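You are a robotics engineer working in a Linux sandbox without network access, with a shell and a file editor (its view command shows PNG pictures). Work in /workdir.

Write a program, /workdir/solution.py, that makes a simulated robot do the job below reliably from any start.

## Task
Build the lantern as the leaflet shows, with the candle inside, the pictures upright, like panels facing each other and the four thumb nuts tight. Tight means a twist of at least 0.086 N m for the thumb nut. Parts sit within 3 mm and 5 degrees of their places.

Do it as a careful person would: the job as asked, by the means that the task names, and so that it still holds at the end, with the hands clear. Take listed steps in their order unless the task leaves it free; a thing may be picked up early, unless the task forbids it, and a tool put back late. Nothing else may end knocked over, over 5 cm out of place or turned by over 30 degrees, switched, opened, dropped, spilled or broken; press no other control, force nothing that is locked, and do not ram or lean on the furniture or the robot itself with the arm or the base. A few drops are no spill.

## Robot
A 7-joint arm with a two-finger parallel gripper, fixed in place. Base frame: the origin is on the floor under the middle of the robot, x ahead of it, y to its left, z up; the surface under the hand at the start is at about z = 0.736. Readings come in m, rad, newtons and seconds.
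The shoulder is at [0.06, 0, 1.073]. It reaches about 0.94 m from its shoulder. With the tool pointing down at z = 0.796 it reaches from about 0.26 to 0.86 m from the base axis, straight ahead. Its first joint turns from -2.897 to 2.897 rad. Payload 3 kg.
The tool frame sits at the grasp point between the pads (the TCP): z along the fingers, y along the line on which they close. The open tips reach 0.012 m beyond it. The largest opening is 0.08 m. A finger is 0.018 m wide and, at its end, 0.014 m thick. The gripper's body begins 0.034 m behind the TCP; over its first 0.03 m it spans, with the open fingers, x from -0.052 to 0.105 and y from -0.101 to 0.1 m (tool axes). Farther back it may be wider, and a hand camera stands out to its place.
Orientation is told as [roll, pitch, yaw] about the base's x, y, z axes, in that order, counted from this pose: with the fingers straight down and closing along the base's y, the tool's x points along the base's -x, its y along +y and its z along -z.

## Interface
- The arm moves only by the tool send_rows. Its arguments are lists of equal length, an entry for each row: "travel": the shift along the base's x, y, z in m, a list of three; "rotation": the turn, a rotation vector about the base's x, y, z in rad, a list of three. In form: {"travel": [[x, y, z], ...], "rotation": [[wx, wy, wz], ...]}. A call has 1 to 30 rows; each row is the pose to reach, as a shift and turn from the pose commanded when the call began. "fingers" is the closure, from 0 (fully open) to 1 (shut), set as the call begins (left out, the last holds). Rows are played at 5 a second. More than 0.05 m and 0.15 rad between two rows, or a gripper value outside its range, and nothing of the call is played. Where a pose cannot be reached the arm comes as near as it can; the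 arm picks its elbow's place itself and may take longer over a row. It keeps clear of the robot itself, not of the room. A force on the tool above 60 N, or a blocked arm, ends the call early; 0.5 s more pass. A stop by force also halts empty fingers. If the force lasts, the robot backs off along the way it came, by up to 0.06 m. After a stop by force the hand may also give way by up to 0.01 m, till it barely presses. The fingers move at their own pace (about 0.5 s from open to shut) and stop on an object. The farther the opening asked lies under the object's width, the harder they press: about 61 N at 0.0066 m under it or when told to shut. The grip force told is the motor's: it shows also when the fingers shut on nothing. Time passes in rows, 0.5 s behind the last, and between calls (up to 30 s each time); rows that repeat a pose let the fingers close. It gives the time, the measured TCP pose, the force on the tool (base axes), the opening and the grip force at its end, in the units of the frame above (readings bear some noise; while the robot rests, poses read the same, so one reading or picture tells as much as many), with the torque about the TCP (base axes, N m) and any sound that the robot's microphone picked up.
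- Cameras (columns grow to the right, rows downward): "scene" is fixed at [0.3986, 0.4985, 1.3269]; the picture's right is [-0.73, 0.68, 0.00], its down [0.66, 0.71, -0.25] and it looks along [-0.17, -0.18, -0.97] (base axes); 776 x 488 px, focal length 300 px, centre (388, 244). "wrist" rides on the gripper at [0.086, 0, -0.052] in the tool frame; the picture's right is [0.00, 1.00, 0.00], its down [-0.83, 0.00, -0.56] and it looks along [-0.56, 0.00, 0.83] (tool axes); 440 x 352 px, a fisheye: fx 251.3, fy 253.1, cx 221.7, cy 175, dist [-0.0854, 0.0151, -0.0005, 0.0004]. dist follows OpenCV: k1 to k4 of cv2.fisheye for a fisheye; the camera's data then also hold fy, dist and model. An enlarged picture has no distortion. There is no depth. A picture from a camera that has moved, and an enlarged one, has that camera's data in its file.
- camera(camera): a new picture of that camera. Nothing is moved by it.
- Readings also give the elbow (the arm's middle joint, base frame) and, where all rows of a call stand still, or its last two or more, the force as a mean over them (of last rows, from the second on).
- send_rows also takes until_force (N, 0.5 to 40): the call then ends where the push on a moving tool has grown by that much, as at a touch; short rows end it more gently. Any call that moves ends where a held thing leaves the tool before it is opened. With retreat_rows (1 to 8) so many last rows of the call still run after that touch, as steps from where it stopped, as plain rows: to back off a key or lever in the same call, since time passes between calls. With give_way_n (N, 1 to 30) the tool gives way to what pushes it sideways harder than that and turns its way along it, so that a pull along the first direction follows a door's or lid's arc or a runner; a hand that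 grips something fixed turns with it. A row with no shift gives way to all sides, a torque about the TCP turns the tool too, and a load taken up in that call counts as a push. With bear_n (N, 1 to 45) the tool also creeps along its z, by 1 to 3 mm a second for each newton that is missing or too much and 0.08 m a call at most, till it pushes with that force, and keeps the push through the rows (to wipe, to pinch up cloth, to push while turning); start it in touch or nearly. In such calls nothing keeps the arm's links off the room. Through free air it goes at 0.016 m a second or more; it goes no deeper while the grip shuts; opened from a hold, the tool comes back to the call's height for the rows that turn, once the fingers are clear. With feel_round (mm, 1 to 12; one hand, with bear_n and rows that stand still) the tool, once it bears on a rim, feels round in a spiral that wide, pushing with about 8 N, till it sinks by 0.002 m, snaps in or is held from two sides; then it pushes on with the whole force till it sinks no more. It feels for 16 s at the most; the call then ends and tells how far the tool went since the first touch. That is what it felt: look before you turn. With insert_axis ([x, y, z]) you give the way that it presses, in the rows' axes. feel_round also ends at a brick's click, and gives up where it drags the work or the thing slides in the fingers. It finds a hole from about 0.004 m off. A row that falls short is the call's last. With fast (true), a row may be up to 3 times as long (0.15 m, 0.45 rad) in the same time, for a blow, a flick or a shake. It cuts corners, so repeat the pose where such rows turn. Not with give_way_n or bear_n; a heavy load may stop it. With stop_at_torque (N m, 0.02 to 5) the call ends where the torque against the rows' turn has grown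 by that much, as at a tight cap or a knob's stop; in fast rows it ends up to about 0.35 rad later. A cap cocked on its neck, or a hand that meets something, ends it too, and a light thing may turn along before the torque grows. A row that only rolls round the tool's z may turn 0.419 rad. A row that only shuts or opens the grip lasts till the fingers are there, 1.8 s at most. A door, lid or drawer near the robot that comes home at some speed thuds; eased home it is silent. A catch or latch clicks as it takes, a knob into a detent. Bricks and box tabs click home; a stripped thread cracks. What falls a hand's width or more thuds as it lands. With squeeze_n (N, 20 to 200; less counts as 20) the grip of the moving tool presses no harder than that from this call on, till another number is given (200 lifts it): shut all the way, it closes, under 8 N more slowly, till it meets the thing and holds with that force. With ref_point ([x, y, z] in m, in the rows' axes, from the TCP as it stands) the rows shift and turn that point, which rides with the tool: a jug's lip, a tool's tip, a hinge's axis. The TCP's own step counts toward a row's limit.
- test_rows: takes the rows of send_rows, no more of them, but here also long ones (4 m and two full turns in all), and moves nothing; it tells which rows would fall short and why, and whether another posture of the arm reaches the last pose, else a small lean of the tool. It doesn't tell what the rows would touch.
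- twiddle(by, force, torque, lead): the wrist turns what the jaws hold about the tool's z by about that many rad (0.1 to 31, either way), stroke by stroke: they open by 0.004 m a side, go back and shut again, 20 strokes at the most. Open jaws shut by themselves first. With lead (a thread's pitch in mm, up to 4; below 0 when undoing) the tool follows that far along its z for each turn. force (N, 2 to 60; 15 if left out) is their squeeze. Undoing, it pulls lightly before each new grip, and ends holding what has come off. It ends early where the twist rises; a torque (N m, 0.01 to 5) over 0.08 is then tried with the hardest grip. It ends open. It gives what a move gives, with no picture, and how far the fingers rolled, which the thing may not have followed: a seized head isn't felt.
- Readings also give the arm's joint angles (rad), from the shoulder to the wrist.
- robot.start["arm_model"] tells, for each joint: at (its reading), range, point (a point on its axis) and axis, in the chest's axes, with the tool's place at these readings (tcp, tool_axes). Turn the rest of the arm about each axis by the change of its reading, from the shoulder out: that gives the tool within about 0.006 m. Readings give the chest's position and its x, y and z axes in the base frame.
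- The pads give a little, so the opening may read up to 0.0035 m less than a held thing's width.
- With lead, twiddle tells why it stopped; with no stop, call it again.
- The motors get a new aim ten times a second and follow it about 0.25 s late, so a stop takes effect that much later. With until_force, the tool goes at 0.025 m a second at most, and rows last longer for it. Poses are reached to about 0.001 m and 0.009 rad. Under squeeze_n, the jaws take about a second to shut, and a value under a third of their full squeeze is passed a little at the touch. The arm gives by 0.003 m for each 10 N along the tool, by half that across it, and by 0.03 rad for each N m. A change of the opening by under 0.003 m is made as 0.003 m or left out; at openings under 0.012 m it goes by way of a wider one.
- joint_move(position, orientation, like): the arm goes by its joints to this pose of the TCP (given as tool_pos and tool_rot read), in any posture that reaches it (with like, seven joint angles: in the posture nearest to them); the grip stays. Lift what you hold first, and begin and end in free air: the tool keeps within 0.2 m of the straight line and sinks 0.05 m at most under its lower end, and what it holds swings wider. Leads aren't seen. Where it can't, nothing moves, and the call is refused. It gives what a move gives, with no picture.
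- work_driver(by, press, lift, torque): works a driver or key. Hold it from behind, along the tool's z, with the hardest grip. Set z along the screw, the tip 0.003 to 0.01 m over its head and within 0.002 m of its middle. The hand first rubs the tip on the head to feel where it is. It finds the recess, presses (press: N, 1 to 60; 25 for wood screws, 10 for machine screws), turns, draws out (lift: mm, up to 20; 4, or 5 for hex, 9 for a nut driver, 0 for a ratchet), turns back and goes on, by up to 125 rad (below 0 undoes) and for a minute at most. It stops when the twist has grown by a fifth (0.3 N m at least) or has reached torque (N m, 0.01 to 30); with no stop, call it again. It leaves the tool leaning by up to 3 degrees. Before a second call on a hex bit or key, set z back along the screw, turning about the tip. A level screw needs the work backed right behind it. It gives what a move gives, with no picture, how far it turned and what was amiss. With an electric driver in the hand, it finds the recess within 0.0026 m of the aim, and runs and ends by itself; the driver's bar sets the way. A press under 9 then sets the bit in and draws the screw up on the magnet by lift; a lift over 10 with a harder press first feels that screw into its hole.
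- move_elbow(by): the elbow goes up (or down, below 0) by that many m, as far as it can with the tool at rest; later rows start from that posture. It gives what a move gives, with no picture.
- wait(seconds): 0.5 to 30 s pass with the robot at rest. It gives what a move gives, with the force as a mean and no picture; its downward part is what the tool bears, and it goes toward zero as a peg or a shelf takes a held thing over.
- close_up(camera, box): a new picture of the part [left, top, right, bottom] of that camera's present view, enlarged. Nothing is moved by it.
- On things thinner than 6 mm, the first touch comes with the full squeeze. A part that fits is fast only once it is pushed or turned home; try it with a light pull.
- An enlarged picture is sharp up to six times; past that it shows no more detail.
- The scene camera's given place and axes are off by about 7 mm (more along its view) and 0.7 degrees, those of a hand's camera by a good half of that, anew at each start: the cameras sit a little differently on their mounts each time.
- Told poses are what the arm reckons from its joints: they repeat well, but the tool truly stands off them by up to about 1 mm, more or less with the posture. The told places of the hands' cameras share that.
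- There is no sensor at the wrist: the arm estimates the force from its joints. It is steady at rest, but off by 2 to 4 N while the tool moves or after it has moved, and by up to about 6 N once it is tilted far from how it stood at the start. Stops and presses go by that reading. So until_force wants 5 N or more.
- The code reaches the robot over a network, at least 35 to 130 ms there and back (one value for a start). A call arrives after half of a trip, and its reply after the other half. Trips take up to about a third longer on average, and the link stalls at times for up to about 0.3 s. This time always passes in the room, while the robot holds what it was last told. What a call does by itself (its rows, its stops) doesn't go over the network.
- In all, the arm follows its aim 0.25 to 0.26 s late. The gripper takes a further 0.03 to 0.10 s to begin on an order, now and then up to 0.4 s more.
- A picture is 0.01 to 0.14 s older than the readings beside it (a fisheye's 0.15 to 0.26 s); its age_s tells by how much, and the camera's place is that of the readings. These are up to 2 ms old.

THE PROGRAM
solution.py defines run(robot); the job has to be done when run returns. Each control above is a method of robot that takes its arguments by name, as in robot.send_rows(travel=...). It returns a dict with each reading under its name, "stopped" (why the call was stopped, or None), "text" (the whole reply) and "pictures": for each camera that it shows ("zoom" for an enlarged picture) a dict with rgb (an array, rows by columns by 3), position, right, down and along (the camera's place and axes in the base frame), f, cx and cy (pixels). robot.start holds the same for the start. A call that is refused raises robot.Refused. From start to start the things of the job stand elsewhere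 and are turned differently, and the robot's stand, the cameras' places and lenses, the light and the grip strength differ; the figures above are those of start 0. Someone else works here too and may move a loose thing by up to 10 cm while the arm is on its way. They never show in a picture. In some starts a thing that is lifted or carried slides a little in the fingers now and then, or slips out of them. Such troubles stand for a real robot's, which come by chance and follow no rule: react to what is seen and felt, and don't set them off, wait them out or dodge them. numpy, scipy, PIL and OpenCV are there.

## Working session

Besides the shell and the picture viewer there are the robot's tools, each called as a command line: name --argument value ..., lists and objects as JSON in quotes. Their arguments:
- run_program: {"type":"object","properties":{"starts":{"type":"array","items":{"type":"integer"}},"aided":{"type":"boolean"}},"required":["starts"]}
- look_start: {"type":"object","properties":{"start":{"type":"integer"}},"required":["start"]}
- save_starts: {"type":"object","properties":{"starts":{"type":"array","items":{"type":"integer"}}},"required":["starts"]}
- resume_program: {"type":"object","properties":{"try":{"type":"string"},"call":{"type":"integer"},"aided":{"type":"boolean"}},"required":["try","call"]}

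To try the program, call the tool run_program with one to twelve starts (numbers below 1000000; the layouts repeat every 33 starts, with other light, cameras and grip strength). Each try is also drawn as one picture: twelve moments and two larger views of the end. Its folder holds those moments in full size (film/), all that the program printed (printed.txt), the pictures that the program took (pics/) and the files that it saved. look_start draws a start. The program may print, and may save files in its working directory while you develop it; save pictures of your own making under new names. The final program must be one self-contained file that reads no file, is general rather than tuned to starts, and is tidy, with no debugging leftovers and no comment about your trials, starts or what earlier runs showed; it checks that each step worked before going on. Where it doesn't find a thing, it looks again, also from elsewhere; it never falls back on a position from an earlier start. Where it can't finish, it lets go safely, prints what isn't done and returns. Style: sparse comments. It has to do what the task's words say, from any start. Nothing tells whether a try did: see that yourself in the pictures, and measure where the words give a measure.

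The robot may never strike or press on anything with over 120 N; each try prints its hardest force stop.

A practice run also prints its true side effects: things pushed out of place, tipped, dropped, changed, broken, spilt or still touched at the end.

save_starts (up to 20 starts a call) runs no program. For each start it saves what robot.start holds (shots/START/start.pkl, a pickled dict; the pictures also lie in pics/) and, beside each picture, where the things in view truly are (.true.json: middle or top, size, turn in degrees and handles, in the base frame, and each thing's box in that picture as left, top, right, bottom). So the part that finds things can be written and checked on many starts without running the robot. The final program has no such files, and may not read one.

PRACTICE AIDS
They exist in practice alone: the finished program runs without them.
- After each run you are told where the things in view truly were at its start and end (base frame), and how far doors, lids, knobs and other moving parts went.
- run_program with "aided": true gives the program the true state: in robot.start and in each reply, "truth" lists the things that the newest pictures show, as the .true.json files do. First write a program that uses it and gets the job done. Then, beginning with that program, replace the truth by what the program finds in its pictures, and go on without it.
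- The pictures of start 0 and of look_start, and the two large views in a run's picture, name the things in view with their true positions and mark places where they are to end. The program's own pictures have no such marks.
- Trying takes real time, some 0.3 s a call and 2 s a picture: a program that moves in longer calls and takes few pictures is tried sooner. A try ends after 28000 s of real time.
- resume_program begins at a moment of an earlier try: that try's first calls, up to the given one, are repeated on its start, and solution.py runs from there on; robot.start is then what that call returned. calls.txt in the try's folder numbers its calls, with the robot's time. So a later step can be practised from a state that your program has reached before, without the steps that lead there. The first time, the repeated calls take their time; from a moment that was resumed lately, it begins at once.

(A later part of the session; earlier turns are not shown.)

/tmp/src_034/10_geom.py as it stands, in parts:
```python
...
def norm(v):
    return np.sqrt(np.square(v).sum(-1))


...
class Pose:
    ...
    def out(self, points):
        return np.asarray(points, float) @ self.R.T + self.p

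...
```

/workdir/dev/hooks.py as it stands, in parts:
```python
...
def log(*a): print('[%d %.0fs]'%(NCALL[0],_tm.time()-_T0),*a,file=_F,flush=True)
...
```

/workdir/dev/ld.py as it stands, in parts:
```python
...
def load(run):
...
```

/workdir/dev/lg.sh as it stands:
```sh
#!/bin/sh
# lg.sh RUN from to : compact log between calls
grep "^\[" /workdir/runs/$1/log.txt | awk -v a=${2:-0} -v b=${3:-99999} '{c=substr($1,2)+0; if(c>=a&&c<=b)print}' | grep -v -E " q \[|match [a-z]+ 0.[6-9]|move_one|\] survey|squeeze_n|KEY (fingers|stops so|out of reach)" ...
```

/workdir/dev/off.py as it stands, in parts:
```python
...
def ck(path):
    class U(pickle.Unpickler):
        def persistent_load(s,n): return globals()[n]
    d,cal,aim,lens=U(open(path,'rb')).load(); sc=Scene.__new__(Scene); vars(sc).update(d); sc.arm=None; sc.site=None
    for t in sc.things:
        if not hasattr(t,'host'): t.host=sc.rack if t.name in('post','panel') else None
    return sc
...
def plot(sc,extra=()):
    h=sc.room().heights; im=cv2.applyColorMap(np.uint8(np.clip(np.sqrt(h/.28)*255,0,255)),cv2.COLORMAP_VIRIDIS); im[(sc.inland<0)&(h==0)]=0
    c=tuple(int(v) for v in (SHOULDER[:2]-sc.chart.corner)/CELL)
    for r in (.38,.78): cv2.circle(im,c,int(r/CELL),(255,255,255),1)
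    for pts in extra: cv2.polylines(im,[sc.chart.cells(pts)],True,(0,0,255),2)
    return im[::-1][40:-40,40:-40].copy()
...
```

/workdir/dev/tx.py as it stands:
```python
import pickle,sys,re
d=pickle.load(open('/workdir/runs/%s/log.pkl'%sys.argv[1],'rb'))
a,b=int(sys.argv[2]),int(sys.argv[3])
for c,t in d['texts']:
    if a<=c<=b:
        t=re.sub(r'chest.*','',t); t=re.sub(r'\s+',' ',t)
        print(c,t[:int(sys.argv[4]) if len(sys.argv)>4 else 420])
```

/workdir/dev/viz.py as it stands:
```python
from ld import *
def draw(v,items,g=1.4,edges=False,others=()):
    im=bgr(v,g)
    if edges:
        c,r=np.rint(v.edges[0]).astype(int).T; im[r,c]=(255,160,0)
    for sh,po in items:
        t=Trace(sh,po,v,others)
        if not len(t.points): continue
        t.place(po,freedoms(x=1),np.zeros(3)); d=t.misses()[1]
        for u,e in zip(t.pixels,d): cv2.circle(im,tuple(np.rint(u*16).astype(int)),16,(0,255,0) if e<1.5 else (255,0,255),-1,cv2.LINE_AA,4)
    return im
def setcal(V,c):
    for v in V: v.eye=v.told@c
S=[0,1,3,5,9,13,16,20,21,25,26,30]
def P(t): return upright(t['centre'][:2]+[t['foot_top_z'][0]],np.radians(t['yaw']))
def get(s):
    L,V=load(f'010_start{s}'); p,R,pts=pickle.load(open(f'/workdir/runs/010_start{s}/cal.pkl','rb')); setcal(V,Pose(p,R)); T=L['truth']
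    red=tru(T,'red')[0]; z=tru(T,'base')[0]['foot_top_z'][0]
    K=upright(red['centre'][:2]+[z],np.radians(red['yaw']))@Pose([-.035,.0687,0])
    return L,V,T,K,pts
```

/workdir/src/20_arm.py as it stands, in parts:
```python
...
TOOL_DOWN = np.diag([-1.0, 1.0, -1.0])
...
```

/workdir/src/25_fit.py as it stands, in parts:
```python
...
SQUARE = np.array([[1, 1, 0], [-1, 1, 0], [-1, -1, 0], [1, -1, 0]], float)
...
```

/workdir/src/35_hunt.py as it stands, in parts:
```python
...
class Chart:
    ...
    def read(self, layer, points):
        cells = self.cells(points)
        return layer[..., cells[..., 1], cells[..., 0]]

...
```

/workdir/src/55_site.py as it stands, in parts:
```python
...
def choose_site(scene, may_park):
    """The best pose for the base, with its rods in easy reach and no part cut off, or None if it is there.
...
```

```bash
cd /workdir && ls runs/051_start1159 runs/051_start1159/film | head -60; cat dev/sf.py; cat dev/off.py; python3 -c "print(1159%33)"; ls shots | tr '\n' ' '
```

```text
runs/051_start1159:
calls.txt
ck142.pkl
ck213.pkl
ck241.pkl
ck288.pkl
ck318.pkl
ck346.pkl
ck379.pkl
ck407.pkl
ck43.pkl
ck433.pkl
ck461.pkl
ck488.pkl
ck517.pkl
ck599.pkl
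ck667.pkl
ck743.pkl
ck816.pkl
ck839.pkl
ck856.pkl
ck879.pkl
ck910.pkl
film
film.png
log.pkl
log.txt
pics
printed.txt
solution.py

runs/051_start1159/film:
00_0s.png
01_39s.png
02_126s.png
03_186s.png
04_296s.png
05_411s.png
06_642s.png
07_898s.png
08_1146s.png
09_1356s.png
10_1745s.png
11_1951s.png
"""sf.py RUN ids... [RUN ids...]: draws logged fits (vN = plain view N, sN = start pose of fit N, eN with edges) into v/a.png"""
from viz import *
ims=[];lab=[]
for a in sys.argv[1:]:
    if 'start' in a: L,V=load(a); continue
    if a[0]=='v': ims.append(bgr(V[int(a[1:])],1.4)); lab.append(a+' c%d'%V[int(a[1:])].meta['call']); continue
    f=L['fits'][int(a.strip('se'))]
    for n in f['views']:
        v=V[n].in_hand() if f['hand'] else V[n]
        ims.append(draw(v,[(globals()[f['shape']] if f['shape'] else pads_shape(.016),Pose(*f['start' if 's' in a else 'pose']))],float(os.environ.get('G',1.4)),'e' in a,others=[(globals()[s],Pose(p,R)) for s,p,R in f['others']])); lab.append('#%s v%d %.2f'%(a,n,f['share']))
mont(ims,min(int(os.environ.get('C',4)),len(ims)),'/workdir/v/a.png',float(os.environ.get('Z',1 if len(ims)<=4 else .9)),lab)
from viz import *
SHAPES={k:v for k,v in list(globals().items()) if isinstance(v,Shape)}
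def _nm(s): return next((k for k,v in SHAPES.items() if v is s),None)
def ck(path):
    class U(pickle.Unpickler):
        def persistent_load(s,n): return globals()[n]
    d,cal,aim,lens=U(open(path,'rb')).load(); sc=Scene.__new__(Scene); vars(sc).update(d); sc.arm=None; sc.site=None
    for t in sc.things:
        if not hasattr(t,'host'): t.host=sc.rack if t.name in('post','panel') else None
    return sc
def dump(sc,path):
    d=dict(vars(sc)); d.pop('arm'); d.pop('views',0)
    class P(pickle.Pickler):
        def persistent_id(s,o): return _nm(o) if isinstance(o,Shape) else o.__name__ if any(o is c for c in (Thing,Pose,Chart)) else None
    with open(path,'wb') as f: P(f).dump((d,None,None,None))
def plot(sc,extra=()):
    h=sc.room().heights; im=cv2.applyColorMap(np.uint8(np.clip(np.sqrt(h/.28)*255,0,255)),cv2.COLORMAP_VIRIDIS); im[(sc.inland<0)&(h==0)]=0
    c=tuple(int(v) for v in (SHOULDER[:2]-sc.chart.corner)/CELL)
    for r in (.38,.78): cv2.circle(im,c,int(r/CELL),(255,255,255),1)
    for pts in extra: cv2.polylines(im,[sc.chart.cells(pts)],True,(0,0,255),2)
    return im[::-1][40:-40,40:-40].copy()
if __name__=='__main__':
    for s in S:
        L,V,T,K,pts=get(s); setcal(V,Pose())
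        class A:
            tool=Pose()
            def shut(s,n):pass
            def look(s,*a): return V[-1]
        Scene.find_rack=lambda s:(K,V[3:5]); Scene.survey=lambda s:V[5:-1]
        sc=Scene(A()); dump(sc,f'/workdir/scenes/{s}.pkl'); print(s,len(sc.nuts))
4
0 1 10 1012 11 12 121 13 14 15 154 16 17 18 187 19 2 20 21 22 220 23 24 25 253 26 27 28 286 29 3 30 31 319 32 33 34 35 352 385 4 5 55 6 7 8 88 9 
```

```bash
cd /workdir/dev && cat > t30.py <<'E'
from off import *
sc=ck('/workdir/runs/051_start1159/ck43.pkl')
tool=Pose([0.2161,-0.7595,0.8063],Rotation.from_euler('xyz',[0,0,1.573]).as_matrix()@TOOL_DOWN)
im=plot(sc,[tool.out([[-.032,-.104,0],[.032,-.104,0],[.032,.104,0],[-.032,.104,0]]),tool.out([[.071,-.014,0],[.106,-.014,0],[.106,.014,0],[.071,.014,0]])])
a=cv2.imread('/workdir/runs/051_start1159/film/03_186s.png'); print(a.shape,im.shape,sc.z)
im=cv2.resize(im,(a.shape[0],a.shape[0]))
cv2.imwrite('/workdir/v/a.png',np.hstack([a,im]))
E
timeout 100 python3 t30.py
```

```text
(400, 640, 3) (400, 400, 3) 0.7445613091379973
```

View /workdir/v/a.png

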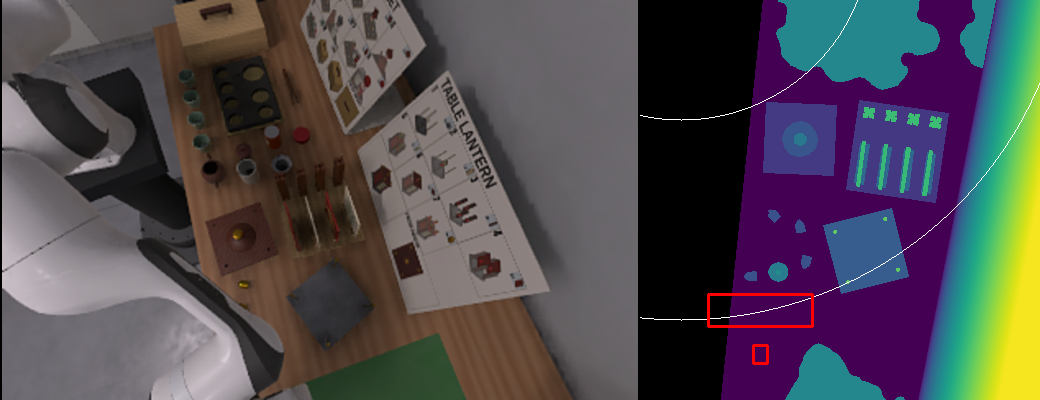

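```bash
cd /workdir && cat > dev/tr.py <<'E'
import pickle,sys,numpy as np
d=pickle.load(open('/workdir/runs/%s/log.pkl'%sys.argv[1],'rb')); name=sys.argv[2]
a,b=(int(sys.argv[3]),int(sys.argv[4])) if len(sys.argv)>3 else (0,99999)
last={}
for c,T in d['truths']:
    for x in T:
        if name in x['name']:
            v=np.r_[np.array(x['centre'])*1e3,x.get('yaw',0) or 0]
            if x['name'] not in last or np.abs(v-last[x['name']]).max()>1.5:
                last[x['name']]=v
                if a<=c<=b: print(c,x['name'],v.round(1).tolist(),x.get('size'))
E
timeout 100 python3 dev/tr.py 051_start1159 base 0 220; dev/lg.sh 051_start1159 40 60;  dev/lg.sh 051_start1159 115 213 | grep -v fit#
```

```text
1 lantern base [428.0, -640.0, 825.0, 104.0] [0.14, 0.14, 0.162]
202 lantern base [423.0, -637.0, 844.0, 104.0] [0.14, 0.14, 0.162]
204 lantern base [332.0, -631.0, 839.0, 144.0] [0.14, 0.14, 0.162]
206 lantern base [333.0, -632.0, 831.0, 144.0] [0.14, 0.14, 0.162]
207 lantern base [338.0, -631.0, 825.0, 143.0] [0.14, 0.14, 0.162]
[43] fit#0 sight_pads None 0.78 [-0.4 -0.2 1.7] [0 0 0]
[43] rackshare 0.73
[43] rackshare 0.53
[43] rackshare 0.58
[43] rackshare 0.73
[43] rackshare 0.53
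[43] rackshare 0.58
[43] find
[43] sight base tilt 0 dz 0.000 [0.87 0.39 0.38 0.22 0.41 0.38]
[43] find
[43] sight roof tilt 0 dz 0.000 [0.82 0.28 0.29 0.26 0.31 0.27]
[43] find
[43] sight candle tilt 0 dz 0.000 [0.66 0.29 0.34 0.4 0.12]
[43] find
[43] sight nut tilt 1.6 dz 0.000 [0.69 0.69 0.69 0.66 0.33 0.34 0.55 0.32 0.48 0.34]
[43] scene z 0.7446 nuts 4 cal [1.6 1.1 -4.5] [2.2 -0.1 2.2]
[43] errors [0 0.5 0.8 1.3 0.7 0.8 0.7 0.4 0.7 0.8 1.3 0.7 0.8 0.9 0.5 0.8]
[43] build
[43] bring_base
[43] make_room
[43] plan nut None
[43] plan nut None
[43] plan nut tilt 0.00/0.00 clear 0.008/0.014
[43] take nut
[46] joint_move {} stop:  F [-1.7 -0.9 0.2] w 0.0438 
[47] SQUARE 25 1 dq 0.29 dt 1.4 q6 1.35
[49] fit#1 take NUT 0.78 [-0.4 0.4 0] [0 0 -13.3]
[55] LOWER short -0.6 at -0.7 [-0.4 0.2 -0.6]
[59] fit#2 sense_grip NUT 0.35 [0.8 -1.1 0.9] [0 0 -0]
[59] fit#4 sense_grip NUT 0.89 [-0.1 0 0] [0 0 -0]
[59] GRIP nut mid [0.3 -0.1 2.9] true-est [-2.2 -0.2 0.7]
[59] plan nut None
[59] plan nut tilt 0.00/0.02 clear 0.022/0.008
[59] set_down
[115] look_again
[142] match candle 0.07 [0.7 -5.3 0]
[142] find
[142] sight candle tilt 0 dz 0.000 [0.72 0.28 0.14 0.41 0.14 0.38]
[142] bring_base
[142] make_room
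[142] plan candle tilt 0.30/0.30 clear 0.022/0.014
[142] take candle
[150] LOWER short -0.1 at 0.3 [-1.4 -0.5 0.7]
[154] GRIP candle mid [2.0 -0.1 5.2] true-est [-0.3 -0.2 1.4]
[154] set_down
[156] joint_move {} stop:  F [-3.2 -0.6 -0.7] w 0.0378  stops so far: 3 the hardest at 78 N
[157] SQUARE 57 1 dq 0.42 dt 1.5 q6 0.80
[159] GRIP candle mid [1.8 -0.1 5.8] true-est [0.9 -0.7 0.3]
[164] LOWER short 1.1 at 0.9 [-1.0 -0.6 3.6]
[166] plan nut None
[166] plan nut tilt 0.19/0.19 clear 0.022/0.022
[166] take nut
[170] joint_move {} stop:  F [-1.6 0.8 0.1] w 0.0398  stops so far: 3 the hardest at 78 N
[171] SQUARE 56 5 dq 0.44 dt 1.6 q6 0.92
[177] LOWER short -0.2 at 0.3 [-1.8 0.3 1.2]
[181] GRIP nut mid [-0.1 -0.2 6.3] true-est [-0.9 0 0]
[181] set_down
[184] GRIP nut mid [-0.5 -0.2 6.9] true-est [-1.3 0 0.7]
[189] LOWER short 1.8 at 2.5 [-2.1 -0.5 -0.3]
[191] plan base tilt 0.10/0.10 clear 0.034/0.034
[191] take base
[199] LOWER short 0.5 at 0.7 [-1.3 -0.4 2.0]
[203] GRIP base mid [-0.1 -60.7 80] true-est [-0.3 -0.2 -0.5]
[203] set_down
[205] GRIP base mid [-1.0 -54.3 85.1] true-est [-0.2 -0.1 -0.3]
[210] LOWER short 1.0 at 1.3 [-1.1 -1.0 -7.9]
[213] bring_base
[213] install
[213] plan candle tilt 0.00/0.00 clear 0.014/0.014
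[213] take candle
```

```bash
cd /workdir && timeout 100 python3 dev/tr.py 051_start1159 candle 0 220; W=220 dev/lg.sh 051_start1185 43 446 | grep -v -E "fit#|joint_move|SQUARE|rackshare|find$" | head -150
```

```text
1 battery candle [252.0, -683.0, 777.0, 133.0] [0.038, 0.038, 0.066]
48 battery candle [248.0, -778.0, 777.0, 133.0] [0.038, 0.038, 0.066]
95 battery candle [250.0, -783.0, 777.0, 133.0] [0.038, 0.038, 0.066]
97 battery candle [251.0, -785.0, 777.0, 133.0] [0.038, 0.038, 0.066]
101 battery candle [252.0, -791.0, 777.0, 131.0] [0.038, 0.038, 0.066]
153 battery candle [252.0, -792.0, 807.0, 131.0] [0.038, 0.038, 0.066]
155 battery candle [266.0, -718.0, 807.0, 176.0] [0.038, 0.038, 0.066]
158 battery candle [265.0, -717.0, 796.0, 176.0] [0.038, 0.038, 0.066]
160 battery candle [265.0, -718.0, 787.0, 176.0] [0.038, 0.038, 0.066]
161 battery candle [265.0, -718.0, 778.0, 176.0] [0.038, 0.038, 0.066]
[43] sight base tilt 0 dz 0.000 [0.87 0.37 0.45 0.38 0.37 0.26]
[43] sight roof tilt 0 dz 0.000 [0.82 0.35 0.33 0.31 0.27]
[43] sight candle tilt 0 dz 0.000 [0.69 0.3 0.16 0.3 0.2 0.51]
[43] sight nut tilt 1.6 dz 0.000 [0.73 0.7 0.71 0.72]
[43] scene z 0.7454 nuts 4 cal [-3.0 0.6 -1.4] [-0.2 1.8 0.2]
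[43] errors [0 0.3 0.4 0.6 0.4 0.5 1.0 0.5 0.4 0.8 0.4 1.2 1.0 1.6 1.1 1.4]
[43] build
[43] bring_base
[43] make_room
[43] plan nut None
[43] plan nut None
[43] plan nut None
[43] plan nut tilt 0.38/0.38 clear 0.004/0.014
[43] take nut
[53] LOWER short 0.5 at 0.8 [-2.9 0.3 3.3]
[57] GRIP nut mid [2.2 0.9 9.0] true-est [-0.2 1.7 -0.9]
[57] plan nut None
[57] plan nut tilt 0.38/0.34 clear 0.004/0.022
[57] set_down
[60] GRIP nut mid [3.8 2.2 6.3] true-est [-1.3 0.8 2.0]
[65] LOWER short 2.4 at 2.1 [-0.1 -0.4 3.0]
[67] plan nut None
[67] plan nut None
[67] plan base tilt 0.15/0.15 clear 0.034/0.022
[67] take base
[74] LOWER short -0.7 at -0.5 [-1.6 -1.0 1.3]
[78] GRIP base mid [0.4 51.1 84.6] true-est [-0.1 0.5 0.9]
[78] set_down
[80] GRIP base mid [0.4 41.0 89.4] true-est [0 0.6 1.3]
[85] LOWER short 2.4 at 2.0 [0.8 -1.9 -4.8]
[88] make_room
[88] plan candle tilt 0.10/0.10 clear 0.034/0.014
[88] take candle
[99] LOWER short -0.2 at 0.1 [-1.4 0 1.6]
[103] GRIP candle mid [0.7 0 5.4] true-est [0.2 0.5 0.5]
[103] set_down
[108] GRIP candle mid [0.7 0 5.4] true-est [0.1 0 0]
[113] LOWER short 1.7 at 1.7 [0.8 0.2 3.7]
[115] plan nut None
[115] plan nut None
[115] plan nut None
[115] plan nut tilt 0.57/0.57 clear 0.006/0.004
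[115] take nut
[125] LOWER short 0.3 at 0.1 [-1.9 0.3 3.1]
[129] GRIP nut mid [-0.6 0.5 10.8] true-est [5.3 -0.3 -4.0]
[129] set_down
[134] GRIP nut mid [2.5 0.5 8.0] true-est [2.1 0.4 -1.9]
[137] LOWER short 0.6 at 1.1 [-1.7 0.5 3.0]
[139] plan nut None
[139] plan nut None
[139] plan nut tilt 0.19/0.19 clear 0.034/0.004
[139] take nut
[147] LOWER short -0.5 at -0.4 [-0.8 -0.4 2.7]
[151] GRIP nut mid [-0.9 -0.1 5.8] true-est [-0.3 0.6 0.2]
[151] set_down
[154] GRIP nut mid [-0.7 -0.1 5.8] true-est [-0.4 0.1 0]
[159] LOWER short 1.8 at 1.6 [-1.0 1.6 0.8]
[161] plan nut None
[161] plan nut tilt 0.19/0.19 clear 0.014/0.008
[161] take nut
[171] LOWER short 0.5 at 0.5 [-1.6 0.6 0.4]
[175] GRIP nut mid [3.9 -0.3 5.2] true-est [-1.1 0.2 1.2]
[175] plan nut None
[175] plan nut tilt 0.19/0.19 clear 0.022/0.004
[175] set_down
[178] GRIP nut mid [4.2 -0.4 5.1] true-est [-0.9 0.9 1.3]
[183] LOWER short 2.1 at 2.3 [-1.2 0.5 3.2]
[185] plan base tilt 0.15/0.15 clear 0.022/0.034
[185] take base
[193] LOWER short -0.3 at -0.2 [-0.4 1.1 3.0]
[197] GRIP base mid [-0.2 51.9 88.2] true-est [-0.5 0.1 0.8]
[197] set_down
[198] send_rows {} stop: stopped in row 4: the held thing left the tool; the commanded pose is now the measured one F [-0.4 -1.8 2.6] w 0 
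[198] TROUBLE set_down the arm was stopped on its way
[198] recover
[201] look_again
[227] match base 0.13 [-2.5 5.1 -1.3]
[227] sight base tilt 0 dz 0.000 [0.85 0.42 0.49 0.36 0.4 0.19]
[227] bring_base
[227] make_room
[227] plan base tilt 0.05/0.05 clear 0.014/0.034
[227] take base
[234] LOWER short -0.3 at 0.2 [-1.0 -1.5 2.5]
[238] GRIP base mid [-0.1 -61.2 83.8] true-est [-0.6 0.5 0.9]
[238] set_down
[239] send_rows {} stop: stopped in row 4: the held thing left the tool; the commanded pose is now the measured one F [-1.1 -1.8 2.8] w 0 
[239] TROUBLE set_down the arm was stopped on its way
[239] recover
[242] look_again
[268] match rack 0.58 [-0.2 0.6 0]
[268] match base 0.12 [-6.8 6.2 -2.0]
[268] sight base tilt 0 dz 0.000 [0.49 0.27 0.24 0.22 0.13 0.11]
[275] inspect base [565.6 -626.1 828.5] 0.51 err 3.1
[275] match candle 0.31 [-7.1 4.8 0]
[275] sight candle tilt 0 dz 0.000 [0.72 0.3 0.48 0.32 0.22 0.16]
[275] bring_base
[275] make_room
[275] plan base tilt 0.05/0.05 clear 0.022/0.034
[275] take base
[283] LOWER short 0.2 at 0 [-0.2 0.7 2.0]
[287] TROUBLE sense_grip the base slipped
[287] recover
[289] send_rows {} stop: stopped in row 3: the held thing left the tool; the commanded pose is now the measured one F [-1.9 1.1 2.3] w 0 
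[289] put_away
[289] set_down
[290] send_rows {} stop: stopped in row 2: the force on the tool passed its limit at 60 N (the readings are from after the stop); the commanded pose is now the measured one F [-0.3 0.6 2.0] w 0 
[290] TROUBLE set_down the arm was stopped on its way
[290] recover
[293] look_again
[319] match base 0.15 [-6.3 -3.8 -3.6]
[319] sight base tilt 0 dz 0.000 [0.5 0.25 0.21 0.16 0.17 0.19]
[326] inspect base [537.9 -626.8 829.5] 0.49 err 2.2
[326] match candle 0.12 [-5.1 5.7 0]
[326] sight candle tilt 0 dz 0.000 [0.72 0.29 0.49 0.32 0.16 0.14]
[326] bring_base
[326] make_room
[326] plan base tilt 0.15/0.15 clear 0.022/0.034
[326] take base
[337] LOWER short -0.1 at 0.2 [0.2 -0.8 1.9]
[341] GRIP base mid [9.4 -55.2 99.5] true-est [-1.4 0.1 -0.1]
[341] set_down
[342] send_rows {} stop: stopped in row 3: the held thing left the tool; the commanded pose is now the measured one F [-0.1 1.3 1.7] w 0 
[342] TROUBLE set_down the arm was stopped on its way
[342] recover
[345] look_again
[371] match base 0.27 [-6.8 0 -4.5]
[371] sight base tilt 0 dz 0.000 [0.5 0.17 0.25 0.21 0.31 0.18]
[378] inspect base [525.7 -624.4 829.9] 0.49 err 2.5
[378] match candle 0.30 [-6.7 5.4 0]
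[378] sight candle tilt 0 dz 0.000 [0.7 0.3 0.48 0.34 0.17 0.17]
[378] match nut 0.18 [-4.8 1.2 0]
[378] sight nut tilt 1.6 dz 0.000 [0.64]
[378] bring_base
[378] make_room
[378] plan candle tilt 0.10/0.10 clear 0.008/0.022
[378] take candle
[390] LOWER short 1.1 at 0.9 [-2.7 -0.4 0.3]
[394] GRIP candle mid [1.0 0 6.5] true-est [0.2 0 -0.2]
[394] set_down
[399] GRIP candle mid [1.0 0 6.5] true-est [0.1 0.7 0.1]
[404] LOWER short 1.1 at 1.7 [-0.4 -0.2 4.4]
[406] plan nut None
[406] plan nut tilt 0.38/0.38 clear 0.004/0.022
[406] take nut
[414] LOWER short -0.2 at 0 [-2.4 1.2 3.2]
[418] GRIP nut mid [3.6 0 6.2] true-est [-1.5 0.9 1.1]
[418] set_down
[423] GRIP nut mid [3.5 0 6.3] true-est [-1.5 0.2 1.3]
[428] LOWER short 1.9 at 1.6 [-0.8 1.2 5.5]
[430] plan base tilt 0.15/0.15 clear 0.022/0.034
```

```bash
cd /workdir && timeout 100 python3 dev/tr.py 051_start1185 base 0 460; for r in "75 85" "194 199" "235 240" "284 291"; do timeout 100 python3 dev/tx.py 051_start1185 $r 260 | sed -E 's/contact_force: \[[^]]*\]//; s/joint an.*//'; done; cd dev; cat > t30.py <<'E'
from off import *
ims=[]
for c in (43,227,275):
    sc=ck('/workdir/runs/051_start1185/ck%d.pkl'%c); s=choose_site(sc,c==43)
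    ims.append(plot(sc,[s.out(SQUARE*.07)] if s else []))
cv2.imwrite('/workdir/v/a.png',np.hstack(ims))
E
timeout 200 python3 t30.py
```

```text
1 lantern base [631.0, -662.0, 827.0, -75.0] [0.14, 0.14, 0.162]
77 lantern base [622.0, -656.0, 840.0, -76.0] [0.14, 0.14, 0.162]
79 lantern base [604.0, -657.0, 837.0, -87.0] [0.14, 0.14, 0.162]
81 lantern base [607.0, -660.0, 832.0, -87.0] [0.14, 0.14, 0.162]
82 lantern base [610.0, -662.0, 827.0, -87.0] [0.14, 0.14, 0.162]
196 lantern base [600.0, -655.0, 838.0, -87.0] [0.14, 0.14, 0.162]
198 lantern base [585.0, -641.0, 827.0, -87.0] [0.14, 0.14, 0.162]
237 lantern base [578.0, -635.0, 837.0, -87.0] [0.14, 0.14, 0.162]
239 lantern base [566.0, -629.0, 830.0, -87.0] [0.14, 0.14, 0.162]
284 lantern base [559.0, -631.0, 830.0, -93.0] [0.14, 0.14, 0.162]
286 lantern base [546.0, -630.0, 838.0, -98.0] [0.14, 0.14, 0.162]
289 lantern base [538.0, -629.0, 830.0, -100.0] [0.14, 0.14, 0.162]
338 lantern base [533.0, -629.0, 831.0, -103.0] [0.14, 0.14, 0.162]
340 lantern base [529.0, -627.0, 833.0, -102.0] [0.14, 0.14, 0.162]
342 lantern base [526.0, -627.0, 830.0, -103.0] [0.14, 0.14, 0.162]
438 lantern base [522.0, -626.0, 831.0, -105.0] [0.14, 0.14, 0.162]
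440 lantern base [518.0, -624.0, 832.0, -105.0] [0.14, 0.14, 0.162]
442 lantern base [514.0, -623.0, 830.0, -105.0] [0.14, 0.14, 0.162]
75 time: 140.8 tool_pos: [0.567, -0.6236, 0.8929] tool_rot: [0.138, -0.002, -2.105]  mean force: [-1.12, -0.59, 1.78] ft_torque: [0.44, -0.04, 0.1] grip_width: 0.0081 finger_force: 20.9 
77 time: 143.0 tool_pos: [0.5676, -0.6236, 0.9169] tool_rot: [0.145, -0.005, -2.103]  mean force: [-0.84, -0.82, -9.88] ft_torque: [0.32, 0.49, -0.01] grip_width: 0.0115 finger_force: 20.8 
79 time: 147.1 tool_pos: [0.5543, -0.6122, 0.9104] tool_rot: [0.311, -0.003, -2.304]  mean force: [-1.52, 0.56, -10.36] ft_torque: [0.43, 0.44, -0.13] grip_width: 0.0144 finger_force: 20.9 
81 time: 149.6 tool_pos: [0.5542, -0.6125, 0.9007] tool_rot: [0.44, 0.0, -2.302]  mean force: [-1.45, -0.36, -9.85] ft_torque: [0.51, 0.37, 0.05] grip_width: 0.0163 finger_force: 20.6 
82 time: 152.6 tool_pos: [0.5539, -0.6122, 0.8913] tool_rot: [0.442, 0.0, -2.302]  mean force: [0.5, -1.36, -1.77] ft_torque: [0.44, 0.64, 0.04] grip_width: 0.0144 finger_force: 21.3 
84 time: 153.9 tool_pos: [0.5539, -0.6121, 0.8913] tool_rot: [0.44, 0.002, -2.302]  mean force: [1.38, -2.34, -3.85] ft_torque: [0.46, 0.59, 0.03] grip_width: 0.0144 finger_force: 20.8 
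194 time: 344.0 tool_pos: [0.5536, -0.6119, 0.8942] tool_rot: [0.136, -0.002, -2.299]  mean force: [-0.23, -0.68, 3.83] ft_torque: [0.24, 0.19, 0.07] grip_width: 0.0081 finger_force: 21.6 
196 time: 346.1 tool_pos: [0.5531, -0.6118, 0.9186] tool_rot: [0.143, 0.0, -2.3]  mean force: [-0.99, 0.24, -9.6] ft_torque: [0.31, 0.38, -0.09] grip_width: 0.0107 finger_force: 20.8 
198 time: 348.3 tool_pos: [0.5498, -0.6134, 0.9794] tool_rot: [0.154, 0.0, -2.3]  ft_torque: [0.27, 0.17, 0.07] grip_width: 0.0 finger_force: 16.2 
235 time: 411.3 tool_pos: [0.5299, -0.592, 0.8936] tool_rot: [-0.04, 0.002, 0.836]  mean force: [0.22, -1.97, 2.79] ft_torque: [0.34, 0.34, 0.04] grip_width: 0.0063 finger_force: 20.8 
237 time: 413.4 tool_pos: [0.5296, -0.5922, 0.9186] tool_rot: [-0.042, -0.002, 0.836]  mean force: [-0.46, 0.2, -9.86] ft_torque: [0.25, 0.26, -0.07] grip_width: 0.0085 finger_force: 21.3 
239 time: 415.5 tool_pos: [0.5299, -0.5928, 0.9981] tool_rot: [-0.054, 0.0, 0.836]  ft_torque: [0.28, 0.01, -0.07] grip_width: 0.0 finger_force: 16.1 
284 time: 506.5 tool_pos: [0.5111, -0.577, 0.8958] tool_rot: [0.037, -0.002, -2.306]  mean force: [-0.3, -0.74, 1.49] ft_torque: [0.08, 0.02, 0.03] grip_width: 0.007 finger_force: 20.9 
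286 time: 508.6 tool_pos: [0.5108, -0.5768, 0.9205] tool_rot: [0.033, -0.002, -2.307]  mean force: [-0.63, -0.92, -9.99] ft_torque: [0.25, 0.34, 0.07] grip_width: 0.0085 finger_force: 20.9 
289 time: 510.5 tool_pos: [0.5113, -0.5768, 0.9404] tool_rot: [0.047, -0.003, -2.308]  mean force: [-1.98, -0.1, 1.14] ft_torque: [-0.14, -0.32, 0.08] grip_width: 0.0 finger_force: 16.1 
290 time: 511.5 tool_pos: [0.511, -0.576, 0.9262] tool_rot: [0.035, -0.004, -2.306]  ft_torque: [0.05, 0.15, 0.09] grip_width: 0.0 finger_force: 16.7 
```

View /workdir/v/a.png

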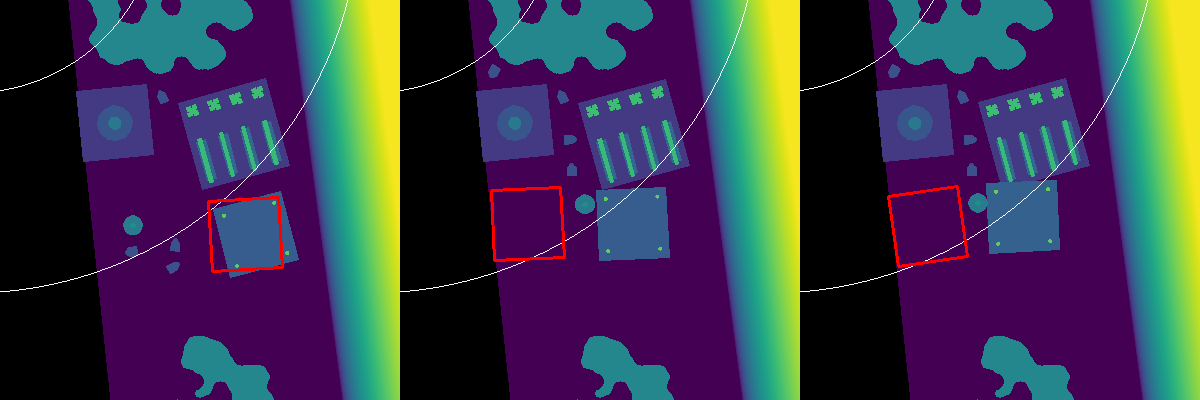

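```bash
cd /workdir && cat > dev/carry.py <<'E'
import pickle,sys,re,glob,numpy as np
rows=[]
for r in sorted(sum([glob.glob('/workdir/runs/%s_start*'%x) for x in sys.argv[1:]],[])):
    try: d=pickle.load(open(r+'/log.pkl','rb'))
    except Exception: continue
    tx={c:t for c,t in d.get('texts',[])}; d=None
    g=lambda t,k:[float(x) for x in re.search(k+r': \[?([-0-9., ]+)',t).group(1).replace(',',' ').split()]
    F=[g(t,'finger_force')[0] for t in tx.values() if 0.018<g(t,'grip_width')[0]<0.022]; F=[f for f in F if f>8]
    if not F: continue
    L=open(r+'/log.txt').read().split('\n'); out=[]
    for i,l in enumerate(L):
        if 'take base' in l:
            c0=int(l[1:].split()[0]); seq=[(c,g(t,'tool_pos'),g(t,'grip_width')[0],g(t,'contact_force')[2],g(t,'finger_force')[0]) for c,t in tx.items() if c0<c<c0+26]
            seq=[s for s in seq if s[4]>8 and s[2]<0.017]
            if len(seq)<2: continue
            P=np.array([s[1] for s in seq])
            out.append('d%d h%d w%.0f W%.0f%s'%(1e3*np.linalg.norm(P[-1,:2]-P[0,:2]),1e3*(P[:,2].max()-P[0,2]),1e3*max(s[2] for s in seq),-min(s[3] for s in seq),' LOST'*any(s[2]<.001 for s in seq)))
    s=int(r.split('start')[1]); rows.append((np.percentile(F,80),r[14:],s%33,out))
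for x in sorted(rows): print('%.0f'%x[0],x[1],x[2],'|'.join(x[3]))
E
timeout 500 python3 dev/carry.py 042 048 049 051
```

```text
21 049_start1130 8 d112 h24 w14 W11
23 049_start1134 12 d60 h26 w9 W13 LOST|d82 h39 w10 W13 LOST|d63 h24 w14 W13
23 051_start1179 24 d99 h23 w14 W13
23 042_start1077 21 d118 h25 w14 W12
24 048_start1103 14 d39 h25 w14 W11|d190 h25 w13 W13
26 049_start1136 14 d273 h24 w12 W14
27 051_start1155 0 d42 h24 w12 W12
27 042_start1045 22 
28 049_start1124 2 d150 h24 w12 W14
28 049_start1151 29 d114 h24 w13 W14
29 048_start1118 29 d81 h24 w12 W15
30 042_start1074 18 
30 048_start1100 11 d125 h27 w13 W13
30 042_start1065 9 d129 h24 w13 W13
31 051_start1156 1 
32 051_start1180 25 d181 h25 w11 W14
35 048_start1106 17 d63 h24 w11 W13
36 051_start1159 4 d108 h25 w12 W11
37 049_start1153 31 d114 h24 w10 W12
40 048_start1091 2 d115 h24 w8 W12
40 051_start1176 21 d167 h25 w9 W14
41 042_start1083 27 
42 049_start1149 27 
43 048_start1109 20 d188 h24 w8 W11
43 051_start1175 20 d174 h25 w8 W13
43 049_start1146 24 d100 h24 w8 W13
47 042_start1056 0 d42 h24 w7 W14
48 051_start1164 9 d140 h24 w7 W13
51 048_start1121 32 d113 h24 w6 W13
53 048_start1112 23 
54 042_start1068 12 d152 h25 w6 W14
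54 049_start1135 13 d159 h24 w6 W13|d16 h23 w6 W14
54 051_start1161 6 d190 h24 w6 W14
55 042_start1080 24 d79 h24 w6 W13
56 042_start1062 6 d188 h25 w6 W14
58 049_start1143 21 d169 h25 w6 W13
59 048_start1097 8 d91 h24 w6 W13
62 048_start1094 5 
63 042_start1071 15 d59 h24 w6 W13
63 042_start1059 3 d75 h24 w6 W12
63 048_start1115 26 d92 h24 w6 W12
64 051_start1158 3 d66 h24 w6 W11
```

```bash
cd /workdir; W=200 dev/lg.sh 051_start1176 225 330 | grep -v -E "joint_move|SQUARE|rackshare|find$"; timeout 100 python3 dev/tx.py 051_start1176 235 240 200; ls runs/051_start1176/film runs/051_start1176/*.pkl; cd dev; cat > t30.py <<'E'
from off import *
import glob
f=sorted(glob.glob('/workdir/runs/051_start1176/ck*.pkl'),key=lambda s:int(s.split('ck')[-1][:-4]))[-1]
sc=ck(f); a=cv2.imread(sorted(glob.glob('/workdir/runs/051_start1176/film/*'))[-1])
cv2.imwrite('/workdir/v/a.png',np.hstack([a,plot(sc)]))
E
timeout 200 python3 t30.py
```

```text
[226] fit#46 install POST 0.85 [0.2 1.1 0] [0 0 -1.4]
[226] install
[226] plan post tilt 0.00/0.00 clear 0.034/0.008
[226] take post
[230] move_elbow {'by': 0.2} stop:  F [-0.1 -0.3 0] w 0.0338 
[231] fit#47 take POST 0.93 [-0.4 -0.3 -0] [-5.1 -3.3 -1.0]
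[235] LOWER short -0.4 at -0.6 [-0.4 -1.7 0.1]
[238] send_rows {} stop: stopped in row 11: the held thing left the tool; the commanded pose is now the measured one F [0 -1.8 0] w 0 
[238] KEY heard thud
[238] TROUBLE install the arm was stopped on its way
[238] recover
[241] look_again
[247] move_elbow {'by': 0.2} stop:  F [2.1 -1.4 0.1] w 0.0101 
[268] match post 0.12 [6.0 -3.9 0]
[268] sight post tilt 1.6 dz 0.000 [0.1 0.13 0.22 0.23 0.14]
[268] sight post tilt 0 dz 0.000 [0.24 0.22 0.12 0.19 0.17 0.19]
[268] sight post tilt 1.6 dz 0.008 [0.22 0.3 0.24]
[268] sight post tilt 0 dz 0.008 [0.14]
[268] sight post tilt 1.6 dz 0.024 [0.18 0.24]
[268] sight post tilt 0 dz 0.024 [0.2 0.23 0.15]
[268] sight post tilt 1.6 dz 0.033 []
[268] sight post tilt 0 dz 0.033 [0.18]
[294] sight post tilt 1.6 dz 0.000 [0.32 0.2 0.27 0.26 0.28 0.25]
[294] sight post tilt 0 dz 0.000 [0.21 0.21 0.23 0.22 0.22 0.2]
[294] sight post tilt 1.6 dz 0.008 [0.28 0.3 0.19 0.22 0.24]
[294] sight post tilt 0 dz 0.008 [0.26]
[294] sight post tilt 1.6 dz 0.024 [0.19 0.29]
[294] sight post tilt 0 dz 0.024 []
[294] sight post tilt 1.6 dz 0.033 [0.22 0.42]
[294] sight post tilt 0 dz 0.033 []
[302] fit#48 match POST 0.19 [5.2 2.5 1.8] [0 0 -29.5]
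[302] inspect post [626.5 -265.9 773.0] 0.19 err 114.9
[309] fit#49 match POST 0.30 [0.3 -1.0 -2.3] [0 0 -3.1]
[309] inspect post [504.9 -227.8 740] 0.30 err 182.5
236 time: 374.7 tool_pos: [0.6406, -0.1585, 0.8542] tool_rot: [0.004, -0.007, -1.36] contact_force: [-0.6, -1.7, 0.3] mean force: [-0.41, -1.63, 0.26] ft_torque: [0.06, -0.09, 0.07] grip_width: 0.0202 fin
238 time: 377.5 tool_pos: [0.5857, -0.2083, 1.023] tool_rot: [0.009, -0.007, -1.068] contact_force: [0.0, -1.8, 0.0] ft_torque: [0.35, 0.23, -0.08] grip_width: 0.0 finger_force: 31.0 joint angles: [0.227,
240 time: 379.1 tool_pos: [0.5856, -0.208, 1.0225] tool_rot: [0.007, -0.007, -1.066] contact_force: [-0.6, -2.3, 0.5] mean force: [-0.5, -2.15, 0.42] ft_torque: [0.24, -0.01, 0.02] grip_width: 0.0101 fing
runs/051_start1176/ck122.pkl
runs/051_start1176/ck144.pkl
runs/051_start1176/ck172.pkl
runs/051_start1176/ck198.pkl
runs/051_start1176/ck226.pkl
runs/051_start1176/ck335.pkl
runs/051_start1176/ck364.pkl
runs/051_start1176/ck392.pkl
runs/051_start1176/ck41.pkl
runs/051_start1176/ck421.pkl
runs/051_start1176/ck449.pkl
runs/051_start1176/ck88.pkl
runs/051_start1176/log.pkl

runs/051_start1176/film:
00_0s.png
01_31s.png
02_57s.png
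03_109s.png
04_142s.png
05_177s.png
06_241s.png
07_310s.png
08_387s.png
09_483s.png
10_609s.png
11_744s.png
```

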